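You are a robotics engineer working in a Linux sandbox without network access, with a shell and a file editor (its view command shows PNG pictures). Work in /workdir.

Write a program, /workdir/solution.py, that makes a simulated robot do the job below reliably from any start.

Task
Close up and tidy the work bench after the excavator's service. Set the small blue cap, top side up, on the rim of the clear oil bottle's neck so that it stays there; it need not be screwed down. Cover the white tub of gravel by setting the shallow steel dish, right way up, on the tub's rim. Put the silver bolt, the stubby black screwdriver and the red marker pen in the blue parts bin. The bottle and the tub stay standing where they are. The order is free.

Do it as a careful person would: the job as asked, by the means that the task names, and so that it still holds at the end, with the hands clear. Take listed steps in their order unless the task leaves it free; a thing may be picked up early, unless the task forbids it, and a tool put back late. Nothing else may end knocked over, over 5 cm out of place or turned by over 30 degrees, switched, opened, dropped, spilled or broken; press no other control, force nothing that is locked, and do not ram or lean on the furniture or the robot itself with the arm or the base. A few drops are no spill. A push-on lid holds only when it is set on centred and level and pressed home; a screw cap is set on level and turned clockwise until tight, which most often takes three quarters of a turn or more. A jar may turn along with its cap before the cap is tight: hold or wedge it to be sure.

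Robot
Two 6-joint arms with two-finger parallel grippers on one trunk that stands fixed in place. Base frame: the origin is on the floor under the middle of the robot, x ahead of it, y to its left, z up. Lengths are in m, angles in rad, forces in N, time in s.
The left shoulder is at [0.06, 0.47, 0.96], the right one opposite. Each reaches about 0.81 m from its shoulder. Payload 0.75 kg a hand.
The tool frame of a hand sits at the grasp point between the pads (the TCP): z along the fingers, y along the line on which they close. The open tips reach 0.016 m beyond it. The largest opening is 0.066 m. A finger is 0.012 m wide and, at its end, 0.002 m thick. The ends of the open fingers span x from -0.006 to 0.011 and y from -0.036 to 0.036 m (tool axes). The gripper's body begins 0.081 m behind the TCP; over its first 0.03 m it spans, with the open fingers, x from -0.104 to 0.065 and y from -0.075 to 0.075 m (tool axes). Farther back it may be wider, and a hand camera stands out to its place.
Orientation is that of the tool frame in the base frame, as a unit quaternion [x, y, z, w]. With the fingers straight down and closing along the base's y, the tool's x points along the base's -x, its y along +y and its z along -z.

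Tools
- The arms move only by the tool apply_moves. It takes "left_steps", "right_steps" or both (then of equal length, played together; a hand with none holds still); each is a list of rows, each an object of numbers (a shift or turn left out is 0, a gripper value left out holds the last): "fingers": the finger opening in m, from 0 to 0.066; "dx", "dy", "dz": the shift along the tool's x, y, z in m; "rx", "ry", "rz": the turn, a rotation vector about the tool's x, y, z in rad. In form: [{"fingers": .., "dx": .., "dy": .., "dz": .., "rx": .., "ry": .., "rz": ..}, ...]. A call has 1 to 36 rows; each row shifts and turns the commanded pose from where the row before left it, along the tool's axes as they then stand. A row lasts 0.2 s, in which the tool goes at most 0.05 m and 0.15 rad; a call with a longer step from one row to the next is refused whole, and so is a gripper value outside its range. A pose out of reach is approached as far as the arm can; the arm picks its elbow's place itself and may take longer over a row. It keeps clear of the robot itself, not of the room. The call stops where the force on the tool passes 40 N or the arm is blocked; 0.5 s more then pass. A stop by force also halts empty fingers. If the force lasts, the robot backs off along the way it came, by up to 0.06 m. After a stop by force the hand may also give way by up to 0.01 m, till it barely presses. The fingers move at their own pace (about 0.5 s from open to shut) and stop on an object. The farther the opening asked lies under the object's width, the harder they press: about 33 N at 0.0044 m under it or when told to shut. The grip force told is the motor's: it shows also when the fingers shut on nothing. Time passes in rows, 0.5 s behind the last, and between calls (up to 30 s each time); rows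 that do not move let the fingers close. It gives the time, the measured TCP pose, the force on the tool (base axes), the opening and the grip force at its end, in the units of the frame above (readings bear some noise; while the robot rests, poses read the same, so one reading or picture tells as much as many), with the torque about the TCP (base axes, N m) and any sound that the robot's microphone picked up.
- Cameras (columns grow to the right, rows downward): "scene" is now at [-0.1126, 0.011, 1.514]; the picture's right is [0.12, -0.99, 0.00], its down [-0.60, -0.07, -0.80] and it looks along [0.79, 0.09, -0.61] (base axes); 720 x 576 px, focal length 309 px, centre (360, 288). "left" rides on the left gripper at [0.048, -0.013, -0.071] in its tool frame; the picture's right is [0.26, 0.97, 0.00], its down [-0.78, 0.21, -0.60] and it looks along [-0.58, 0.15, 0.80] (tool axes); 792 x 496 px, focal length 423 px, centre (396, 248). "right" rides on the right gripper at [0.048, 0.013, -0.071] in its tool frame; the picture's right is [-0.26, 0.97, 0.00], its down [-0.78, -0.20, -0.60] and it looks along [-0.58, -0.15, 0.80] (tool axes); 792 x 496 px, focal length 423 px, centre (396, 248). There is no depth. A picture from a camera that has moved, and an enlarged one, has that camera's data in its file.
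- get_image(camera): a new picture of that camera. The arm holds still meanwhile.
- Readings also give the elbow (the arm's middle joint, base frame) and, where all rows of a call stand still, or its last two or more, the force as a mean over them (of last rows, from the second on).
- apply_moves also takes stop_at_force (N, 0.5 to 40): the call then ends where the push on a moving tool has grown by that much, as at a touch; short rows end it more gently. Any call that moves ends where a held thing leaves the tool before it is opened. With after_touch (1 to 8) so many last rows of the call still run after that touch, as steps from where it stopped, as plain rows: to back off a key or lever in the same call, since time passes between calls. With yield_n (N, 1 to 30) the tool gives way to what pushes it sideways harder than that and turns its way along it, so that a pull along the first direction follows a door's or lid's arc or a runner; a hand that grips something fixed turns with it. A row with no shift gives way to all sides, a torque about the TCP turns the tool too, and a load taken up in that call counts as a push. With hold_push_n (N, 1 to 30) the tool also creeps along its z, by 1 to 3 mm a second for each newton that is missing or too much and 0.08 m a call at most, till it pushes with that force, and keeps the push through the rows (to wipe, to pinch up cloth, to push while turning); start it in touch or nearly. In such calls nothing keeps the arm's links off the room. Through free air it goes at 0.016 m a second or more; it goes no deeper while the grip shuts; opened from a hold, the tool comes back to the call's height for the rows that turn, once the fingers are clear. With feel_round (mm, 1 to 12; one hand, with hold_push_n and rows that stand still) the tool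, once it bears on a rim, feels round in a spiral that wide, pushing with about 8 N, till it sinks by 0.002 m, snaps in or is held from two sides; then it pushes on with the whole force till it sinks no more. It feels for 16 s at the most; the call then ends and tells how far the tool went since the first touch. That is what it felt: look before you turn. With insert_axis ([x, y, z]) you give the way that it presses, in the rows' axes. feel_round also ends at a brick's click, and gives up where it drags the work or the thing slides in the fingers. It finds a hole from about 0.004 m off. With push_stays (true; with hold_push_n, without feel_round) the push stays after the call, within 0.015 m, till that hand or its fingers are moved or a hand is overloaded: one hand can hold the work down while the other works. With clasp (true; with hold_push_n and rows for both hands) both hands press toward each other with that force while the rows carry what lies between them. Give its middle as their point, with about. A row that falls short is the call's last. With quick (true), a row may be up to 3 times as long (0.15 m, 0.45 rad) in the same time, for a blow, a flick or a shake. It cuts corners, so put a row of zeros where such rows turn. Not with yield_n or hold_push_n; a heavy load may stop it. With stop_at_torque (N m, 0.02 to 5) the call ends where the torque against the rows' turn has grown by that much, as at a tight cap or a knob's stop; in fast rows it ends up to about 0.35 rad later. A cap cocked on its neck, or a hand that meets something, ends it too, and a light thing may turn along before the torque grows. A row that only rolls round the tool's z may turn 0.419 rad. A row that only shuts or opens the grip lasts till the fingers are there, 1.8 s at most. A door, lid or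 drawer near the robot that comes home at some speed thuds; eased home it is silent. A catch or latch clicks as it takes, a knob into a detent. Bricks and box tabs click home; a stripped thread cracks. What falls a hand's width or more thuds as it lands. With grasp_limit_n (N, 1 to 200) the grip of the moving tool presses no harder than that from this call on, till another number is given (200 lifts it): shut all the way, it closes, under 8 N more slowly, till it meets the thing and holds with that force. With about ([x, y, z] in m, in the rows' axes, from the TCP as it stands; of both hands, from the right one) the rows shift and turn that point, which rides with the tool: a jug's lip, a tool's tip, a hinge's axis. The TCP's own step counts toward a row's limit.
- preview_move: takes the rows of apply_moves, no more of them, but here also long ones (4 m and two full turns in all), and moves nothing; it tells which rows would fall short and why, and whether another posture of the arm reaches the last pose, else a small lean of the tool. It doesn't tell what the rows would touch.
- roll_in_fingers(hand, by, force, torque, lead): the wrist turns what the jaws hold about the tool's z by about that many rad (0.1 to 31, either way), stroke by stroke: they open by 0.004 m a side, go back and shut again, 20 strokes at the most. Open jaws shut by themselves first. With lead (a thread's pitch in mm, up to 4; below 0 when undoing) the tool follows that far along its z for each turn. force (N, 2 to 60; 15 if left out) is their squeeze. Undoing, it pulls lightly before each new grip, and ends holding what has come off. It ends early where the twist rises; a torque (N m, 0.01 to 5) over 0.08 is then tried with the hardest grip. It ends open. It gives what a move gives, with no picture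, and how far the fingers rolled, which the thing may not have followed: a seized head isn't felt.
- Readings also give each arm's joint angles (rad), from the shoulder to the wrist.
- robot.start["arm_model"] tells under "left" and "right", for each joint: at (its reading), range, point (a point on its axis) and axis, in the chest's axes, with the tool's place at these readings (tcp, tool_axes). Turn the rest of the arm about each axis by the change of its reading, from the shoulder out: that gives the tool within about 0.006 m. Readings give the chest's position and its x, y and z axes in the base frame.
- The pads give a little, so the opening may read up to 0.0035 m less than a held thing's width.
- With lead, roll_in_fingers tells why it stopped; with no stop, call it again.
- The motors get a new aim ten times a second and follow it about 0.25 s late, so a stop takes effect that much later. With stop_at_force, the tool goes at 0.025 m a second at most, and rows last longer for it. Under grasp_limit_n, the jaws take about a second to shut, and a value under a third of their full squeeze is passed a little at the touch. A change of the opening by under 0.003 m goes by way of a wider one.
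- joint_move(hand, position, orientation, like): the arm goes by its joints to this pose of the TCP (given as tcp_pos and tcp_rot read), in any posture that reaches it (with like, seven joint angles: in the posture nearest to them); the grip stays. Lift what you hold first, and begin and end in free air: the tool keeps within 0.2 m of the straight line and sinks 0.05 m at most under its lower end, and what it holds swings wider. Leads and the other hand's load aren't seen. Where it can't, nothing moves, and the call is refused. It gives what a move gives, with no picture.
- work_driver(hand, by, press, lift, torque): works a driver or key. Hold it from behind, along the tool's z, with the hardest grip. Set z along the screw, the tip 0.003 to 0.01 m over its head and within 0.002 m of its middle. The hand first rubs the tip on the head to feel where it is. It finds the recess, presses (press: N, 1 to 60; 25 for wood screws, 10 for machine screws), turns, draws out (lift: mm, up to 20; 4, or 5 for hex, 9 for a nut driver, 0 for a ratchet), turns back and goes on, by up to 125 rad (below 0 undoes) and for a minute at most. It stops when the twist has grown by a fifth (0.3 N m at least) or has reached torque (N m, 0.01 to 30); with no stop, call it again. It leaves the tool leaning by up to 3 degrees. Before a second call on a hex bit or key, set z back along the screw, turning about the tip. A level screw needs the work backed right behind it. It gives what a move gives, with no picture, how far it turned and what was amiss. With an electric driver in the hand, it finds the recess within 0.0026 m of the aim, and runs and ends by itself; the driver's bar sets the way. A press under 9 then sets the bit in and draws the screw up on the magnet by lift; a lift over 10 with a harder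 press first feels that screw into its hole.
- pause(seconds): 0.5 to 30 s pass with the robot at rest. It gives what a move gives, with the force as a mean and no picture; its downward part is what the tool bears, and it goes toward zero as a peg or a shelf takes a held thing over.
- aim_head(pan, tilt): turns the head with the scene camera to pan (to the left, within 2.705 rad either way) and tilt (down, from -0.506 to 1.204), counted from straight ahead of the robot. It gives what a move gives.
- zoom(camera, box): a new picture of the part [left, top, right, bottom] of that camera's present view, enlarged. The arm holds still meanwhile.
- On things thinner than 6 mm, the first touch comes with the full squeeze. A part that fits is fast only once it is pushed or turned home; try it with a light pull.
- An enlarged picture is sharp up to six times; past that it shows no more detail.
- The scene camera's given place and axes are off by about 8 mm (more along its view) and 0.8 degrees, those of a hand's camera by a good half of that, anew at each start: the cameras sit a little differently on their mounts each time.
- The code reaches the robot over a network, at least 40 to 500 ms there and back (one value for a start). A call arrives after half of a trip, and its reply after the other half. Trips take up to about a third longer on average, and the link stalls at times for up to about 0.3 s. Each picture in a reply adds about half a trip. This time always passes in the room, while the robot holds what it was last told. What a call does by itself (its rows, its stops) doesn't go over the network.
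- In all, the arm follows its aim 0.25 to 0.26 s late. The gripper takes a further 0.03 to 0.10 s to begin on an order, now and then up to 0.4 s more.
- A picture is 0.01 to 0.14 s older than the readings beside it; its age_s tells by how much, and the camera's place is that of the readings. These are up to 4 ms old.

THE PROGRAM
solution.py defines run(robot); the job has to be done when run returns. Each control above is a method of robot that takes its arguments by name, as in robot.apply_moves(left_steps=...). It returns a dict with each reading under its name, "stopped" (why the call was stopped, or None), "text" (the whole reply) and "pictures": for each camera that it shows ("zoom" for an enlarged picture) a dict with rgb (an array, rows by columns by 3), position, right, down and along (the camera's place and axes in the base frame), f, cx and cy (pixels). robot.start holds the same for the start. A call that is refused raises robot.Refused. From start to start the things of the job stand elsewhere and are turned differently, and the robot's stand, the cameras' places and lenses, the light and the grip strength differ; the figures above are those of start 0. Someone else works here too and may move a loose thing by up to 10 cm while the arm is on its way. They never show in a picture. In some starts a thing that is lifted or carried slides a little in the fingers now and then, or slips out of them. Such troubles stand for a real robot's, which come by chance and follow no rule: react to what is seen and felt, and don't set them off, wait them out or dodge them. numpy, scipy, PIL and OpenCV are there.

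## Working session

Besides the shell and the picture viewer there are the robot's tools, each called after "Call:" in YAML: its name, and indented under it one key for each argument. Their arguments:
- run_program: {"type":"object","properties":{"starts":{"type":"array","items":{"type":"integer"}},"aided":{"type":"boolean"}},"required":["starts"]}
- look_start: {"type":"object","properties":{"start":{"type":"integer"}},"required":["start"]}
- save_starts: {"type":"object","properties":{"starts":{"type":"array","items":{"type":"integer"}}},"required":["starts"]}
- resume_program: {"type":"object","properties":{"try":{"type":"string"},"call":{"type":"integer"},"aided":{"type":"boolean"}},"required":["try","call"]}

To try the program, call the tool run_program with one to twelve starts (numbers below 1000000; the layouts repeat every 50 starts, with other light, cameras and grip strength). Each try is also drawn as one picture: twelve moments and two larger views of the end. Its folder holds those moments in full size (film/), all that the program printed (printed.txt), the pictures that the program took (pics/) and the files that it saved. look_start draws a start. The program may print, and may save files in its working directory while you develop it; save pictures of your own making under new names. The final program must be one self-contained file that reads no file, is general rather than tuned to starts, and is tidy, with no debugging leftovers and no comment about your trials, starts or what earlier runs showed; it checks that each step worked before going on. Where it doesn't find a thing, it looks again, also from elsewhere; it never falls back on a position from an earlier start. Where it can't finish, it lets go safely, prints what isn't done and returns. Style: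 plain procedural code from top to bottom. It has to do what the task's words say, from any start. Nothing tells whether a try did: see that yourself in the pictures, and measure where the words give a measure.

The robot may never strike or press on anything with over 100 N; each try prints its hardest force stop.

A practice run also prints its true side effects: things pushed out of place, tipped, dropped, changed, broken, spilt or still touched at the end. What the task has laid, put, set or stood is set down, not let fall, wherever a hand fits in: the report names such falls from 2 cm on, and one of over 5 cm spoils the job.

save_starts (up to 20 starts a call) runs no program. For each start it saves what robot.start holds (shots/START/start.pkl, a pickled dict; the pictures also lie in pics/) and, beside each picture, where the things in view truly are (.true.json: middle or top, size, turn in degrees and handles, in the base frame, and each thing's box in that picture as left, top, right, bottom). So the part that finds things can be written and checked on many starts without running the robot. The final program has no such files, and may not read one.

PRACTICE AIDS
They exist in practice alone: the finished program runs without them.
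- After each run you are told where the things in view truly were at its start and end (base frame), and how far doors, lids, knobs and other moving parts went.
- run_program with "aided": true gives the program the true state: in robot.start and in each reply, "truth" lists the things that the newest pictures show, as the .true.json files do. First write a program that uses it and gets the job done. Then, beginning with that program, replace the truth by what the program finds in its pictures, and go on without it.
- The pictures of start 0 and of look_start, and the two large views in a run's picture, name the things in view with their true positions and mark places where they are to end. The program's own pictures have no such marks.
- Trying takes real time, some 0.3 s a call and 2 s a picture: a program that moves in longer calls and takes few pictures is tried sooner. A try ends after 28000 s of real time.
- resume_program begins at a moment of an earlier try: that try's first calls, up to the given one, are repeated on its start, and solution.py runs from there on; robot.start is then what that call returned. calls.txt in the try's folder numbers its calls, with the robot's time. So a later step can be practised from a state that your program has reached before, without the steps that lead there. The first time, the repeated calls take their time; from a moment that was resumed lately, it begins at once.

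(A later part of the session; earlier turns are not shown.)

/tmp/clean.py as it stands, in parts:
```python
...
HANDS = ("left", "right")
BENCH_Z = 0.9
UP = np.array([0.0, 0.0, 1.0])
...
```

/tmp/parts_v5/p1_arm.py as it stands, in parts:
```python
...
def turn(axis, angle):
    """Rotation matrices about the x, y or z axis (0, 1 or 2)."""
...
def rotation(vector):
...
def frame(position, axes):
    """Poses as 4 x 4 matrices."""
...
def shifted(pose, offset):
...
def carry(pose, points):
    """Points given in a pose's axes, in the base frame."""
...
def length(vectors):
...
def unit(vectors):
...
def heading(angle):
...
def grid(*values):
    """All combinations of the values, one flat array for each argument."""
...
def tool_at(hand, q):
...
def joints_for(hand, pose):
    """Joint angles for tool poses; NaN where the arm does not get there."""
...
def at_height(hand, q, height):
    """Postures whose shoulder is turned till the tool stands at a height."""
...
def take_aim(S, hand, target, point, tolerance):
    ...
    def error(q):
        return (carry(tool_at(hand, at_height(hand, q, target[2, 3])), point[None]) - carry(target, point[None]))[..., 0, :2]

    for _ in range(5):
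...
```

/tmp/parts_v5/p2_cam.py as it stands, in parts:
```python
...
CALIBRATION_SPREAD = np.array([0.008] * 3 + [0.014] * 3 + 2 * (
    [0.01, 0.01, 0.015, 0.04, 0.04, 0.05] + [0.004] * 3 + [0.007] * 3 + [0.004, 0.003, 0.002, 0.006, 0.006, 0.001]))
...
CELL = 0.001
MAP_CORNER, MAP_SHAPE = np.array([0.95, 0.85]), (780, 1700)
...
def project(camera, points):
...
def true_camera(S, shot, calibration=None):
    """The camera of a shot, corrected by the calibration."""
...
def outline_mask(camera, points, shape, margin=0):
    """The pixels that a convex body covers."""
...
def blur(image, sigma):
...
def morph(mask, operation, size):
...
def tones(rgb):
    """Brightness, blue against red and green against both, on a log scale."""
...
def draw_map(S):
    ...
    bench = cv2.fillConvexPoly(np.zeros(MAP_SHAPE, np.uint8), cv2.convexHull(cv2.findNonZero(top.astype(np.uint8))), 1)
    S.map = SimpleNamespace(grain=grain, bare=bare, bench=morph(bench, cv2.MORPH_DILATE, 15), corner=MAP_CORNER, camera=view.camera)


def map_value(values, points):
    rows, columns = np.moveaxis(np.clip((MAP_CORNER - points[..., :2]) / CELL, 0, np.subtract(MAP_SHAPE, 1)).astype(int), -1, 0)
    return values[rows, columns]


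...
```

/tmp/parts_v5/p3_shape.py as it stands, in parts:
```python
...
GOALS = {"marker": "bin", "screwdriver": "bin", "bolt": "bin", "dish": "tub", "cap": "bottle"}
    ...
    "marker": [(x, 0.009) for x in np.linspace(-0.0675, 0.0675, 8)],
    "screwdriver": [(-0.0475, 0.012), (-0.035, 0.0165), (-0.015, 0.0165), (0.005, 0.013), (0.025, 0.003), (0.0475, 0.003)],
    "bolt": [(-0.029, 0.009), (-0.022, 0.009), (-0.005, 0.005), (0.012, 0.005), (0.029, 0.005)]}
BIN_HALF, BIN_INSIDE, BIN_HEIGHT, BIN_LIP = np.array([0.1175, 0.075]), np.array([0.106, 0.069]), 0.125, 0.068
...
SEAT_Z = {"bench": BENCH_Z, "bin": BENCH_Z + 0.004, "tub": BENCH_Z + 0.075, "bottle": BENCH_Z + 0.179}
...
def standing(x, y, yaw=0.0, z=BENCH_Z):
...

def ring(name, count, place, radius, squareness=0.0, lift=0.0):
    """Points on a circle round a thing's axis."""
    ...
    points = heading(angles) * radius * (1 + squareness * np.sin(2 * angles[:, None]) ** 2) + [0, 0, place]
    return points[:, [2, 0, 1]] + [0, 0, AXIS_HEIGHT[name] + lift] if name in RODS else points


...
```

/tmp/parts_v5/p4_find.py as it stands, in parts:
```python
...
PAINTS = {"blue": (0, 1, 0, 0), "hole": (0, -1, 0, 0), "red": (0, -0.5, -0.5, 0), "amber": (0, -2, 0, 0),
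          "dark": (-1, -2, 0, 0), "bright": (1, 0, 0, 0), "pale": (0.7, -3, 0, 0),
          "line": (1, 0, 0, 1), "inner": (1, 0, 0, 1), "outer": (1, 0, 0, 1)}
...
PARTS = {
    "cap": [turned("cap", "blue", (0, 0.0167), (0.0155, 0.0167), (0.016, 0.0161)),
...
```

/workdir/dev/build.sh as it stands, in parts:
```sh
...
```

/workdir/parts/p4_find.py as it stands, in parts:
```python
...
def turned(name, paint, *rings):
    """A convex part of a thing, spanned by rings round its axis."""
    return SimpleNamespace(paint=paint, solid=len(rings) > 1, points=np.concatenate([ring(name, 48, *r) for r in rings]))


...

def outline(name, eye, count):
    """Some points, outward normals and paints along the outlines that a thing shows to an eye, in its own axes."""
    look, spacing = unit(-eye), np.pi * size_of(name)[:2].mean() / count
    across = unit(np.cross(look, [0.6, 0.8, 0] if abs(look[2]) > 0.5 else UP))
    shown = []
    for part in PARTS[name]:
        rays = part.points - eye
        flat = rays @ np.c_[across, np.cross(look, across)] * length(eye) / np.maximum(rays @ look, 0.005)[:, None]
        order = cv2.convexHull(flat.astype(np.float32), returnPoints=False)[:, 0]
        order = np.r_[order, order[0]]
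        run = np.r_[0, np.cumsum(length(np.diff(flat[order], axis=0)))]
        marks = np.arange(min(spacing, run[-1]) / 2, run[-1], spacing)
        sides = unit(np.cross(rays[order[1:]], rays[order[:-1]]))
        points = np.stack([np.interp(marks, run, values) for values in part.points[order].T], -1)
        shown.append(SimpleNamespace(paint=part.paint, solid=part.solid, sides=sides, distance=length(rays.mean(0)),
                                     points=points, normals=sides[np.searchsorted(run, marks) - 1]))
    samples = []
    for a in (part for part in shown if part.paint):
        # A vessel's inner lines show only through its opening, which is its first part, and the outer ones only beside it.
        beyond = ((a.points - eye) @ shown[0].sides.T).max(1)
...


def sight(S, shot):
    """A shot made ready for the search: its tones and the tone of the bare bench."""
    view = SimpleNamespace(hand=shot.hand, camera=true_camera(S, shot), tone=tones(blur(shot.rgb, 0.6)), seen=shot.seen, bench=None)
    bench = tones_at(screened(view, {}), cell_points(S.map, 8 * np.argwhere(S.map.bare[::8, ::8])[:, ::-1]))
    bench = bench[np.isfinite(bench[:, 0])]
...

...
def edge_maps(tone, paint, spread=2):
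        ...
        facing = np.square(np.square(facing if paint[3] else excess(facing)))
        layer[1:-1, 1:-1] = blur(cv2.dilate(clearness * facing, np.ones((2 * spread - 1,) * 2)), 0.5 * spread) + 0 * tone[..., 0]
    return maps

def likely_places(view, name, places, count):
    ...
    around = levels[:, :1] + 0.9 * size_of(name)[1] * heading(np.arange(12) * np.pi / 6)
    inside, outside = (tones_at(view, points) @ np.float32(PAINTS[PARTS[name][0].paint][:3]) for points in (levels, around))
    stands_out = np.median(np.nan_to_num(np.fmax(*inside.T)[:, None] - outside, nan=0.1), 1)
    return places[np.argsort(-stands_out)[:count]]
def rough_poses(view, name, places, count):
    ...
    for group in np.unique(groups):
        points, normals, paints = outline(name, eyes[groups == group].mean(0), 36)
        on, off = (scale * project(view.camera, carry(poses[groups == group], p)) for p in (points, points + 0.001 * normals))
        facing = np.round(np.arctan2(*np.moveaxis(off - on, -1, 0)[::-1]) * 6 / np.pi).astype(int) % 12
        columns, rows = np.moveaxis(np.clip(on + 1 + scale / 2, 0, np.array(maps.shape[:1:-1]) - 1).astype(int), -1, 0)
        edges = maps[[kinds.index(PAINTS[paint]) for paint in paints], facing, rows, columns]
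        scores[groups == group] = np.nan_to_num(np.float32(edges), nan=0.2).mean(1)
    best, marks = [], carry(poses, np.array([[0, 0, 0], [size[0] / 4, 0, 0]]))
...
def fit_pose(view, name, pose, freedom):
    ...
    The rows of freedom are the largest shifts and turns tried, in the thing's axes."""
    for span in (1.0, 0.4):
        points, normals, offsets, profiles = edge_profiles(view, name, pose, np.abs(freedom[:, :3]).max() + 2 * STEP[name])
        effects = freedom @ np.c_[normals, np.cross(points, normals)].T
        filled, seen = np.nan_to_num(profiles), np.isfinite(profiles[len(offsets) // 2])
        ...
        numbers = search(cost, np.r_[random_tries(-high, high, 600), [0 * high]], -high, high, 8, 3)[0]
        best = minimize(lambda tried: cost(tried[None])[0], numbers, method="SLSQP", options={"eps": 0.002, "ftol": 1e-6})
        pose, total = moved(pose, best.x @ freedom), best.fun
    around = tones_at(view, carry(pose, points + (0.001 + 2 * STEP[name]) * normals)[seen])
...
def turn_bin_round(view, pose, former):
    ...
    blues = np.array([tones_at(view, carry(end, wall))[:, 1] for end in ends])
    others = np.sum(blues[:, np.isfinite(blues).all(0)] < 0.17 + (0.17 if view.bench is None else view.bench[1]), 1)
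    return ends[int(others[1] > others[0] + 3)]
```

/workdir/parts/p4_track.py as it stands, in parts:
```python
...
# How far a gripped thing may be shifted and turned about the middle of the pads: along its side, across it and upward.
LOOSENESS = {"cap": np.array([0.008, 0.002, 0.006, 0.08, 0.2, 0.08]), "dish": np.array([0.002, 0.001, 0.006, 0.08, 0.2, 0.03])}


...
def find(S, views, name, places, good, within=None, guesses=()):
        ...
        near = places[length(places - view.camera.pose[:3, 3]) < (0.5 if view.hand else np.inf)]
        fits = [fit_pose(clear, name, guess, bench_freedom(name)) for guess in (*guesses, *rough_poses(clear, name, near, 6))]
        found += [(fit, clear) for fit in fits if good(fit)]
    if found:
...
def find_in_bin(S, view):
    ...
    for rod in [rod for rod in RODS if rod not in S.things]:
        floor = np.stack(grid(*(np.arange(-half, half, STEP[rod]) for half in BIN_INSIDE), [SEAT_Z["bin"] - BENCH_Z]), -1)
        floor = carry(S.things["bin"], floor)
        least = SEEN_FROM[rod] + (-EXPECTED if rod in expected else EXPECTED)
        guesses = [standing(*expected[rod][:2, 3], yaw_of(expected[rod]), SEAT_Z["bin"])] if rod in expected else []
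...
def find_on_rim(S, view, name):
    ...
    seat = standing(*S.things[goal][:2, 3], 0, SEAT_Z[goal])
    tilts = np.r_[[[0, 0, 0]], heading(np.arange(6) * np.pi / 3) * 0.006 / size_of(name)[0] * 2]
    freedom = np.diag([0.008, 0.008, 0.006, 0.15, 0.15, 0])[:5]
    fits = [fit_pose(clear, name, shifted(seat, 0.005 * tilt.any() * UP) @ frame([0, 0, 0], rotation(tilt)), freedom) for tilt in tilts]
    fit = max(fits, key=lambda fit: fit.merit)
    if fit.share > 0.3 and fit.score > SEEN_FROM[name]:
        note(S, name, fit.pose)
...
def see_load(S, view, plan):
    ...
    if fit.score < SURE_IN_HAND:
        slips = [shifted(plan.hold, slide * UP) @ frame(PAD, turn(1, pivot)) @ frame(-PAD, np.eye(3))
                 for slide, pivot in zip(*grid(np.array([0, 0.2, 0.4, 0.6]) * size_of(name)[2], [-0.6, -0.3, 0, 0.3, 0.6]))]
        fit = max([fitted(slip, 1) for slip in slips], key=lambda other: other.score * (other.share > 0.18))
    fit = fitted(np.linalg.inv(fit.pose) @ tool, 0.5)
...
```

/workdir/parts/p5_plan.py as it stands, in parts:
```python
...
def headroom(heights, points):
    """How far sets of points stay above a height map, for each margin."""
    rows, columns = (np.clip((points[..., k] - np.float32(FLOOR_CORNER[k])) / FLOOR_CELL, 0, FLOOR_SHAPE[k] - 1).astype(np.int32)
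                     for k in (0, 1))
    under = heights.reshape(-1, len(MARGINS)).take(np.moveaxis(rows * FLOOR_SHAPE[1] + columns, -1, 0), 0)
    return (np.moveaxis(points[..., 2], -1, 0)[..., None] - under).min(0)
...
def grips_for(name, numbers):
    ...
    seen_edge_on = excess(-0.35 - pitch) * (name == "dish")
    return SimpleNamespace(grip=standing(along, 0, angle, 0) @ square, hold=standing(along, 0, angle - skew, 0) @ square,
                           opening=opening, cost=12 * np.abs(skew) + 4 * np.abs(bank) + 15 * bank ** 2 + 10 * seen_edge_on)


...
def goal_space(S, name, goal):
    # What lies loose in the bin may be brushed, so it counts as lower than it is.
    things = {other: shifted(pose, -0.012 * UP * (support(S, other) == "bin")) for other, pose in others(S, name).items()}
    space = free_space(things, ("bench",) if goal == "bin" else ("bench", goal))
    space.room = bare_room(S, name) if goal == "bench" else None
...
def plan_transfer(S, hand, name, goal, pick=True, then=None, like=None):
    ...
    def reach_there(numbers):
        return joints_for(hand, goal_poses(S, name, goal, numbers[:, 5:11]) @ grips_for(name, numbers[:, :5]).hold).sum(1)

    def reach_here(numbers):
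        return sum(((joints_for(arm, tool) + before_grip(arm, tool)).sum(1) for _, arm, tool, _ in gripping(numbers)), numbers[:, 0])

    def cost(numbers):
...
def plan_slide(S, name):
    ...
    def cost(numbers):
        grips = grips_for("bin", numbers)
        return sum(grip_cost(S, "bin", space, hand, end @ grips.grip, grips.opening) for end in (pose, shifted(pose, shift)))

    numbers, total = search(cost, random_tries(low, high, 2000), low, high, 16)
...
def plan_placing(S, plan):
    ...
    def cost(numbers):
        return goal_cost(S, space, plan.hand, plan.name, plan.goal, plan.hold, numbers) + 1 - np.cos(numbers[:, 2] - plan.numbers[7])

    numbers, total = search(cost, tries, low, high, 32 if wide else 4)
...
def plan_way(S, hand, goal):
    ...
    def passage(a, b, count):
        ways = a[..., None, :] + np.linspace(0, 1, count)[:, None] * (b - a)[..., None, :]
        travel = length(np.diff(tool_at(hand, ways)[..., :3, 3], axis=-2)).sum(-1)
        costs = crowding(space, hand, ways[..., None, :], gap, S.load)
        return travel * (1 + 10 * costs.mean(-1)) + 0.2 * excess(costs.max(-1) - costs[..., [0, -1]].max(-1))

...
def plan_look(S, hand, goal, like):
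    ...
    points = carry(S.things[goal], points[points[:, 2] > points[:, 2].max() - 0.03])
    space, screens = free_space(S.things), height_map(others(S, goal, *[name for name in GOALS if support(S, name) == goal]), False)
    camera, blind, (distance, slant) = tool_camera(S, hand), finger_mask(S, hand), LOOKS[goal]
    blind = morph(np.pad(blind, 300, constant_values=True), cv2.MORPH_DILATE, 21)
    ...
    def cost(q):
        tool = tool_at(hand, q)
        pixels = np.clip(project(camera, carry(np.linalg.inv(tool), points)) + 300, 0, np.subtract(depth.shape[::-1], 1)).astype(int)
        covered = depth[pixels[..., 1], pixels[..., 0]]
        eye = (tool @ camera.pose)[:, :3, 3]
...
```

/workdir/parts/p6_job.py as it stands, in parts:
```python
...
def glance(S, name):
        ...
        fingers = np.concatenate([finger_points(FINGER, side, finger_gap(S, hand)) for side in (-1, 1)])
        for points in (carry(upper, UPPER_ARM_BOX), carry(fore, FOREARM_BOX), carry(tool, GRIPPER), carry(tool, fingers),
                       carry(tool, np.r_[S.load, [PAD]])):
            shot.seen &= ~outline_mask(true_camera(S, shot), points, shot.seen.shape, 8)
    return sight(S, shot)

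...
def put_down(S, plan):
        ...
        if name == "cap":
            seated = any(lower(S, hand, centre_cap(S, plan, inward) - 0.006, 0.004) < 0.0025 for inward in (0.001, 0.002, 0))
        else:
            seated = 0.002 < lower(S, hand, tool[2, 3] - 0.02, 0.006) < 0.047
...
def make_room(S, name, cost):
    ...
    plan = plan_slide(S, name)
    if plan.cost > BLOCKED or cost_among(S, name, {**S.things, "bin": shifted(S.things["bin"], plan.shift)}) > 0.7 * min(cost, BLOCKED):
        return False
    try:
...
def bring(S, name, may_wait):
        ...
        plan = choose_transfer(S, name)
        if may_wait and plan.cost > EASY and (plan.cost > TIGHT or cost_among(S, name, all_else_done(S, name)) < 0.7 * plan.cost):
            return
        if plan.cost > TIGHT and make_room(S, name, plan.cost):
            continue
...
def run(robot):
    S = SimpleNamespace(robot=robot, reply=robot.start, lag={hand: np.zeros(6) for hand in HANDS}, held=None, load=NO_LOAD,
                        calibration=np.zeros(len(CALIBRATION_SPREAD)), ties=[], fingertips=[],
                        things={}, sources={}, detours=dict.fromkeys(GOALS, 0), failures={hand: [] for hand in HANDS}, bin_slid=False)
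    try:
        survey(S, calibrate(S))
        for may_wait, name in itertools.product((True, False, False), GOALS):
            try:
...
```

```bash
cd /workdir && rm -rf /tmp/parts_v6 && cp -r parts /tmp/parts_v6 && python3 - <<'E'
exec(open('/workdir/dev/sub.py').read())
P='parts/p1_arm.py'
sub(P,'''        return (carry(tool_at(hand, at_height(hand, q, target[2, 3])), point[None]) - carry(target, point[None]))[..., 0, :2]
''','''        lowered = tool_at(hand, at_height(hand, q, target[2, 3]))
        return (carry(lowered, point[None]) - carry(target, point[None]))[..., 0, :2]
''')
P='parts/p2_cam.py'
sub(P,'''    S.map = SimpleNamespace(grain=grain, bare=bare, bench=morph(bench, cv2.MORPH_DILATE, 15), corner=MAP_CORNER, camera=view.camera)
''','''    bench = morph(bench, cv2.MORPH_DILATE, 15)
    S.map = SimpleNamespace(grain=grain, bare=bare, bench=bench, corner=MAP_CORNER, camera=view.camera)
''')
sub(P,'''    rows, columns = np.moveaxis(np.clip((MAP_CORNER - points[..., :2]) / CELL, 0, np.subtract(MAP_SHAPE, 1)).astype(int), -1, 0)
    return values[rows, columns]
''','''    cells = np.clip((MAP_CORNER - points[..., :2]) / CELL, 0, np.subtract(MAP_SHAPE, 1)).astype(int)
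    return values[cells[..., 0], cells[..., 1]]
''')
P='parts/p3_shape.py'
sub(P,'''(0.005, 0.013), (0.025, 0.003), (0.0475, 0.003)],''','''(0.005, 0.013),
                    (0.025, 0.003), (0.0475, 0.003)],''')
sub(P,'squareness=0.0, lift=0.0','squareness=0.0, rise=0.0'); sub(P,'AXIS_HEIGHT[name] + lift]','AXIS_HEIGHT[name] + rise]')
P='parts/p4_find.py'
sub(P,'''    return SimpleNamespace(paint=paint, solid=len(rings) > 1, points=np.concatenate([ring(name, 48, *r) for r in rings]))
''','''    points = np.concatenate([ring(name, 48, *size) for size in rings])
    return SimpleNamespace(paint=paint, solid=len(rings) > 1, points=points)
''')
sub(P,"# A vessel's inner lines show only through its opening, which is its first part, and the outer ones only beside it.","# A vessel's inner lines show only through its opening, its first part, and the outer ones only beside it.")
sub(P,'''tone=tones(blur(shot.rgb, 0.6)), seen=shot.seen, bench=None)''','''tone=tones(blur(shot.rgb, 0.6)),
                           seen=shot.seen, bench=None)''')
sub(P,'''        layer[1:-1, 1:-1] = blur(cv2.dilate(clearness * facing, np.ones((2 * spread - 1,) * 2)), 0.5 * spread) + 0 * tone[..., 0]
''','''        widened = cv2.dilate(clearness * facing, np.ones((2 * spread - 1,) * 2))
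        layer[1:-1, 1:-1] = np.where(np.isnan(tone[..., 0]), np.nan, blur(widened, 0.5 * spread))
''')
sub(P,'''    inside, outside = (tones_at(view, points) @ np.float32(PAINTS[PARTS[name][0].paint][:3]) for points in (levels, around))
''','''    paint = np.float32(PAINTS[PARTS[name][0].paint][:3])
    inside, outside = tones_at(view, levels) @ paint, tones_at(view, around) @ paint
''')
sub(P,'''        points, normals, paints = outline(name, eyes[groups == group].mean(0), 36)
        on, off = (scale * project(view.camera, carry(poses[groups == group], p)) for p in (points, points + 0.001 * normals))
''','''        alike = groups == group
        points, normals, paints = outline(name, eyes[alike].mean(0), 36)
        on, off = (scale * project(view.camera, carry(poses[alike], p)) for p in (points, points + 0.001 * normals))
''')
sub(P,'scores[groups == group] = ','scores[alike] = ')
sub(P,'''    for span in (1.0, 0.4):
        points, normals, offsets, profiles = edge_profiles(view, name, pose, np.abs(freedom[:, :3]).max() + 2 * STEP[name])
''','''    reach = np.abs(freedom[:, :3]).max() + 2 * STEP[name]
    for span in (1.0, 0.4):
        points, normals, offsets, profiles = edge_profiles(view, name, pose, reach)
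''')
sub(P,'''numbers, method="SLSQP", options={"eps": 0.002, "ftol": 1e-6})''','''numbers, method="SLSQP",
                        options={"eps": 0.002, "ftol": 1e-6})''')
cut(P,'def outline(name, eye, count):','    samples = []','''def outline(name, eye, count):
    """Some points, outward normals and paints along the outlines that a thing shows to an eye, in its own axes."""
    gaze, spacing = unit(-eye), np.pi * size_of(name)[:2].mean() / count
    across = unit(np.cross(gaze, [0.6, 0.8, 0] if abs(gaze[2]) > 0.5 else UP))
    shown = []
    for part in PARTS[name]:
        rays = part.points - eye
        flat = rays @ np.c_[across, np.cross(gaze, across)] * length(eye) / np.maximum(rays @ gaze, 0.005)[:, None]
        order = cv2.convexHull(flat.astype(np.float32), returnPoints=False)[:, 0]
        order = np.r_[order, order[0]]
        way = np.r_[0, np.cumsum(length(np.diff(flat[order], axis=0)))]
        marks = np.arange(min(spacing, way[-1]) / 2, way[-1], spacing)
        sides = unit(np.cross(rays[order[1:]], rays[order[:-1]]))
        points = np.stack([np.interp(marks, way, values) for values in part.points[order].T], -1)
        shown.append(SimpleNamespace(paint=part.paint, solid=part.solid, sides=sides, distance=length(rays.mean(0)),
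                                     points=points, normals=sides[np.searchsorted(way, marks) - 1]))
''')
sub(P,'''    others = np.sum(blues[:, np.isfinite(blues).all(0)] < 0.17 + (0.17 if view.bench is None else view.bench[1]), 1)
    return ends[int(others[1] > others[0] + 3)]''','''    not_blue = np.sum(blues[:, np.isfinite(blues).all(0)] < 0.17 + (0.17 if view.bench is None else view.bench[1]), 1)
    return ends[int(not_blue[1] > not_blue[0] + 3)]''')
P='parts/p4_track.py'
sub(P,'''0.08, 0.2, 0.08]), "dish"''','''0.08, 0.2, 0.08]),
             "dish"''')
sub(P,'''        fits = [fit_pose(clear, name, guess, bench_freedom(name)) for guess in (*guesses, *rough_poses(clear, name, near, 6))]
''','''        rough = [*guesses, *rough_poses(clear, name, near, 6)]
        fits = [fit_pose(clear, name, pose, bench_freedom(name)) for pose in rough]
''')
sub(P,'''        floor = np.stack(grid(*(np.arange(-half, half, STEP[rod]) for half in BIN_INSIDE), [SEAT_Z["bin"] - BENCH_Z]), -1)
        floor = carry(S.things["bin"], floor)
''','''        xs, ys = (np.arange(-half, half, STEP[rod]) for half in BIN_INSIDE)
        floor = carry(S.things["bin"], np.stack(grid(xs, ys, [SEAT_Z["bin"] - BENCH_Z]), -1))
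''')
sub(P,'''    fits = [fit_pose(clear, name, shifted(seat, 0.005 * tilt.any() * UP) @ frame([0, 0, 0], rotation(tilt)), freedom) for tilt in tilts]
    fit = max(fits, key=lambda fit: fit.merit)
''','''    guesses = [seat] + [seat @ frame(0.005 * UP, rotation(tilt)) for tilt in tilts]
    fit = max((fit_pose(clear, name, guess, freedom) for guess in guesses), key=lambda fit: fit.merit)
''')
sub(P,'''    tilts = np.r_[[[0, 0, 0]], heading(np.arange(6) * np.pi / 3) * 0.006 / size_of(name)[0] * 2]
''','''    tilts = heading(np.arange(6) * np.pi / 3) * 0.012 / size_of(name)[0]
''')
sub(P,'''        slips = [shifted(plan.hold, slide * UP) @ frame(PAD, turn(1, pivot)) @ frame(-PAD, np.eye(3))
                 for slide, pivot in zip(*grid(np.array([0, 0.2, 0.4, 0.6]) * size_of(name)[2], [-0.6, -0.3, 0, 0.3, 0.6]))]
''','''        slips = [shifted(plan.hold, slide * size_of(name)[2] * UP) @ frame(PAD, turn(1, pivot)) @ frame(-PAD, np.eye(3))
                 for slide in (0, 0.2, 0.4, 0.6) for pivot in (-0.6, -0.3, 0, 0.3, 0.6)]
''')
P='parts/p5_plan.py'
sub(P,'''    rows, columns = (np.clip((points[..., k] - np.float32(FLOOR_CORNER[k])) / FLOOR_CELL, 0, FLOOR_SHAPE[k] - 1).astype(np.int32)
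                     for k in (0, 1))
''','''    cells = [(points[..., k] - np.float32(FLOOR_CORNER[k])) / FLOOR_CELL for k in (0, 1)]
    rows, columns = (np.clip(cells[k], 0, FLOOR_SHAPE[k] - 1).astype(np.int32) for k in (0, 1))
''')
sub(P,'''    return SimpleNamespace(grip=standing(along, 0, angle, 0) @ square, hold=standing(along, 0, angle - skew, 0) @ square,
                           opening=opening, cost=12 * np.abs(skew) + 4 * np.abs(bank) + 15 * bank ** 2 + 10 * seen_edge_on)
''','''    cost = 12 * np.abs(skew) + 4 * np.abs(bank) + 15 * bank ** 2 + 10 * seen_edge_on
    before, after = standing(along, 0, angle, 0) @ square, standing(along, 0, angle - skew, 0) @ square
    return SimpleNamespace(grip=before, hold=after, opening=opening, cost=cost)
''')
sub(P,'''(support(S, other) == "bin")) for other, pose in others(S, name).items()}''','''(support(S, other) == "bin"))
              for other, pose in others(S, name).items()}''')
sub(P,'''        return joints_for(hand, goal_poses(S, name, goal, numbers[:, 5:11]) @ grips_for(name, numbers[:, :5]).hold).sum(1)
''','''        holds = grips_for(name, numbers[:, :5]).hold
        return joints_for(hand, goal_poses(S, name, goal, numbers[:, 5:11]) @ holds).sum(1)
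''')
sub(P,'''        return sum(((joints_for(arm, tool) + before_grip(arm, tool)).sum(1) for _, arm, tool, _ in gripping(numbers)), numbers[:, 0])
''','''        postures = [joints_for(arm, tool) + before_grip(arm, tool) for _, arm, tool, _ in gripping(numbers)]
        return np.hstack([numbers, *postures]).sum(1)
''')
sub(P,'''        grips = grips_for("bin", numbers)
        return sum(grip_cost(S, "bin", space, hand, end @ grips.grip, grips.opening) for end in (pose, shifted(pose, shift)))
''','''        grips, ends = grips_for("bin", numbers), (pose, shifted(pose, shift))
        return sum(grip_cost(S, "bin", space, hand, end @ grips.grip, grips.opening) for end in ends)
''')
sub(P,'''        return goal_cost(S, space, plan.hand, plan.name, plan.goal, plan.hold, numbers) + 1 - np.cos(numbers[:, 2] - plan.numbers[7])
''','''        turning = 1 - np.cos(numbers[:, 2] - plan.numbers[7])
        return turning + goal_cost(S, space, plan.hand, plan.name, plan.goal, plan.hold, numbers)
''')
sub(P,'''    space, screens = free_space(S.things), height_map(others(S, goal, *[name for name in GOALS if support(S, name) == goal]), False)
''','''    contents = [name for name in GOALS if support(S, name) == goal]
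    space, screens = free_space(S.things), height_map(others(S, goal, *contents), False)
''')
sub(P,'''        pixels = np.clip(project(camera, carry(np.linalg.inv(tool), points)) + 300, 0, np.subtract(depth.shape[::-1], 1)).astype(int)
''','''        pixels = project(camera, carry(np.linalg.inv(tool), points)) + 300
        pixels = np.clip(pixels, 0, np.subtract(depth.shape[::-1], 1)).astype(int)
''')
sub(P,'''        travel = length(np.diff''','''        distance = length(np.diff'''); sub(P,'return travel * (1','return distance * (1')
P='parts/p6_job.py'
sub(P,'''        for points in (carry(upper, UPPER_ARM_BOX), carry(fore, FOREARM_BOX), carry(tool, GRIPPER), carry(tool, fingers),
                       carry(tool, np.r_[S.load, [PAD]])):
            shot.seen &= ~outline_mask(true_camera(S, shot), points, shot.seen.shape, 8)
''','''        for pose, points in ((upper, UPPER_ARM_BOX), (fore, FOREARM_BOX), (tool, GRIPPER), (tool, fingers),
                             (tool, np.r_[S.load, [PAD]])):
            shot.seen &= ~outline_mask(true_camera(S, shot), carry(pose, points), shot.seen.shape, 8)
''')
sub(P,'''< 0.0025 for inward in (0.001, 0.002, 0))''','''< 0.0025
                         for inward in (0.001, 0.002, 0))''')
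sub(P,'''    if plan.cost > BLOCKED or cost_among(S, name, {**S.things, "bin": shifted(S.things["bin"], plan.shift)}) > 0.7 * min(cost, BLOCKED):
''','''    afterwards = {**S.things, "bin": shifted(S.things["bin"], plan.shift)}
    if plan.cost > BLOCKED or cost_among(S, name, afterwards) > 0.7 * min(cost, BLOCKED):
''')
sub(P,'''        if may_wait and plan.cost > EASY and (plan.cost > TIGHT or cost_among(S, name, all_else_done(S, name)) < 0.7 * plan.cost):
            return
''','''        if may_wait and plan.cost > EASY:
            if plan.cost > TIGHT or cost_among(S, name, all_else_done(S, name)) < 0.7 * plan.cost:
                return
''')
cut(P,'    S = SimpleNamespace(robot=robot','    try:\n        survey(S, calibrate','''    S = SimpleNamespace(robot=robot, reply=robot.start, lag={hand: np.zeros(6) for hand in HANDS},
                        calibration=np.zeros(len(CALIBRATION_SPREAD)), ties=[], fingertips=[],
                        things={}, sources={}, held=None, load=NO_LOAD, bin_slid=False,
                        detours=dict.fromkeys(GOALS, 0), failures={hand: [] for hand in HANDS})
''')
E
awk 'length>120 {print FILENAME":"FNR": "$0}' parts/p*.py; cat parts/p*.py | wc -l; python3 dev/plan_all.py "[2,27,32]" ; sed -n 1,30p dev/rimtest.py
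```

```text
1778
 2 bin 0.67 0.18  -95 r 0.68| ma  l24.7 e1.97/0.54 f37 c 7| sc  l18.8 e1.37/0.87 f13 c 4| bo  l20.3 e0.86/0.86 f11 c 5| di  r 3.7 e0.99/1.83 ca  r 0.2 e1.62/1.62 p-0.2
27 bin 0.48 0.27   26 r 0.46| ma  l 6.0 e1.90/1.61 f15 c 6| sc  l13.4 e0.84/1.36 f 9 c 8| bo  l 1.3 e0.87/1.33 f 8 c17| di* r 0.4 e1.01/1.00 ca  r 0.2 e1.55/1.18 p-0.2
32 bin 0.52 0.30  -21 r 0.49| ma  l 5.0 e1.20/0.96 f14 c11| sc  l 1.1 e1.08/1.32 f 7 c19| bo  l 7.5 e0.62/1.17 f 9 c13| di* r 0.3 e0.97/1.10 ca  r 0.3 e1.00/1.30 p-0.3
exec(open('/workdir/dev/lib.py').read())
out=[];sc=[]; _fp=fit_pose; fits=[]
def fit_pose(*a): fits.append(_fp(*a)); return fits[-1]
for d in sorted(glob.glob('/workdir/runs/01[57]_*/log.pkl')):
    run=d.split('/')[-2]+'/'; L=load(run)
    for k in [int(l.split()[0]) for l in open(d[:-7]+'trace.txt') if 'on rim dish' in l]:
        row=[];r2=[]
        for paint in (None,'outer'):
            S=SimpleNamespace(**pickle.loads(L[k][1]['state'])); shot=shot_at(S,L,k); view=SimpleNamespace(hand=shot.hand,camera=true_camera(S,shot),tone=tones(blur(shot.rgb,0.6)),seen=shot.seen,bench=None)
            PARTS['dish'][2].paint=paint; fits.clear(); find_on_rim(S,view,'dish'); f=max(fits,key=lambda f:f.merit)
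            row+=[f.score,1000*(f.pose[2,3]-SEAT_Z['tub']),length(f.pose[:2,2]),is_done(S,'dish')]
            z=[i for i in range(k,len(L)) if L[i][0]=='zoom'][:8]
            if len(z)==8 and z[7]==z[0]+7 and 'dish' in S.things:
                shot=scene_at(S,L,z[0]); v=SimpleNamespace(hand=None,camera=true_camera(S,shot),tone=tones(blur(shot.rgb,0.6)),seen=shot.seen,bench=None); r2.append(expect(S,v,'dish').score)
        out.append(row); sc+=[r2] if len(r2)==2 else []
out=np.array(out)
for c in (0,4): print(len(out),'score',np.sort(out[:,c])[:4].round(2),np.median(out[:,c]).round(2),'z',np.sort(out[:,c+1])[[0,-3,-2,-1]].round(1),'tilt',np.sort(out[:,c+2])[-4:].round(3),'done',out[:,c+3].sum())
print(np.sort(sc,0)[:4].T.round(2))
```

View /workdir/start0/pics/000_scene.png

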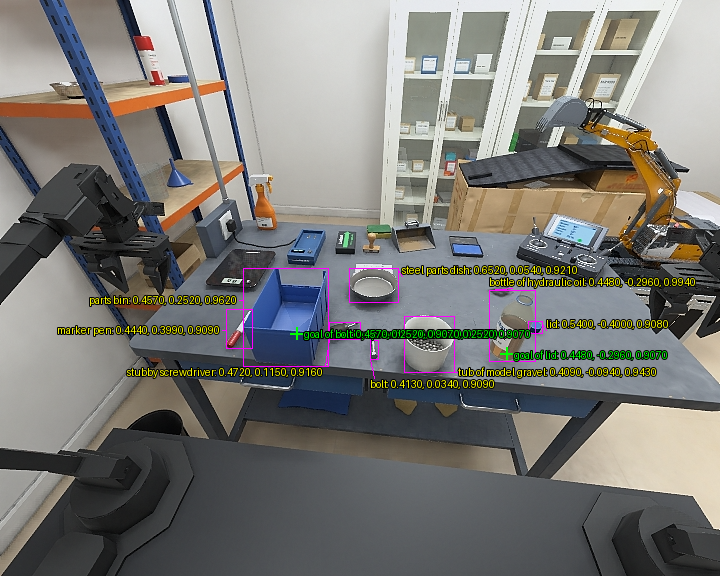

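View /workdir/runs/021_start54/film.png

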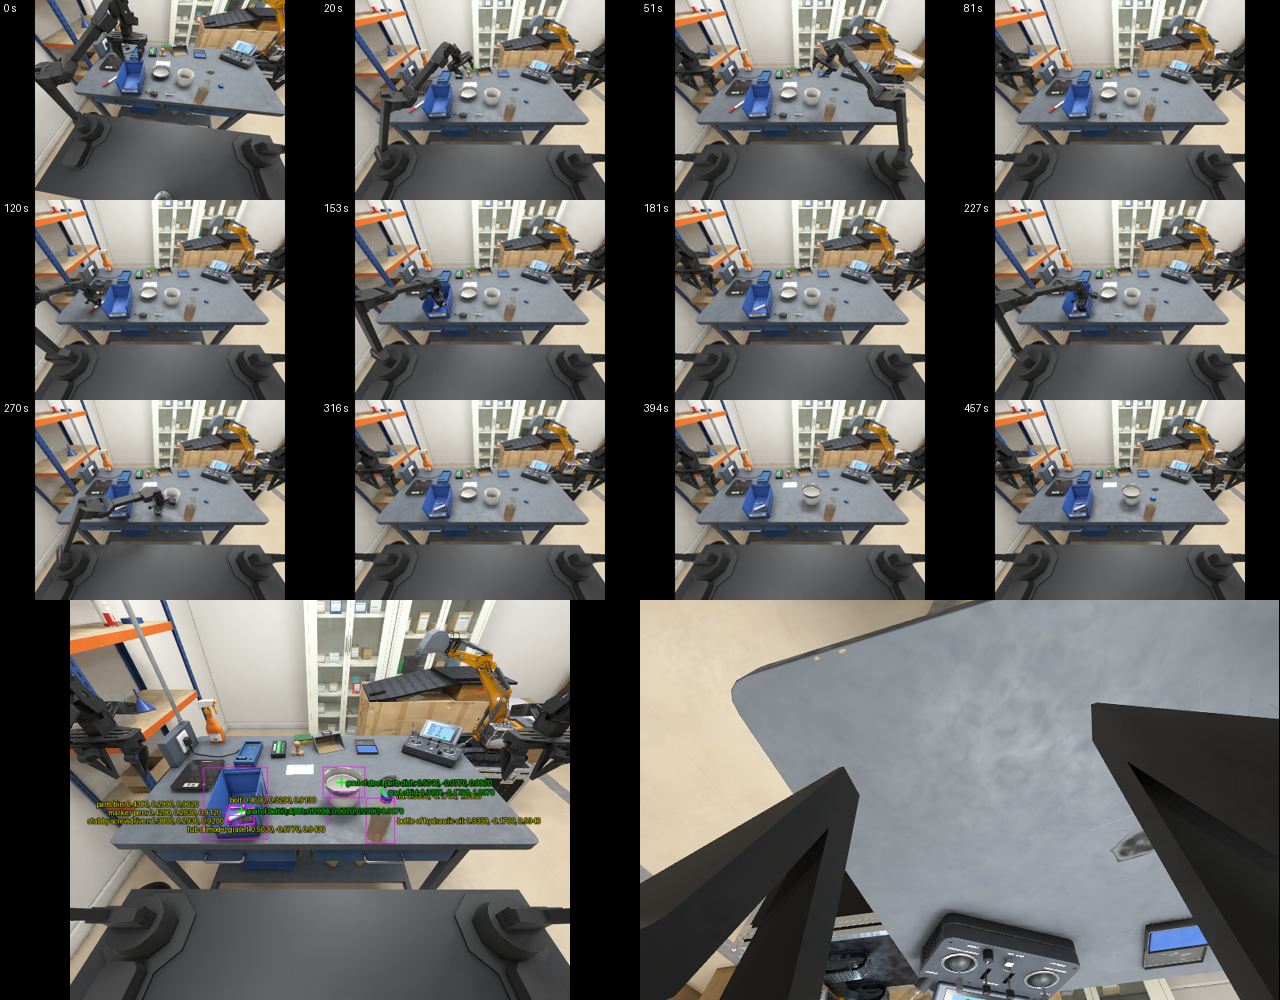

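```bash
cd /workdir && dev/build.sh dev/dbg.py dev/trace.py
```

```text
1879 solution.py
```

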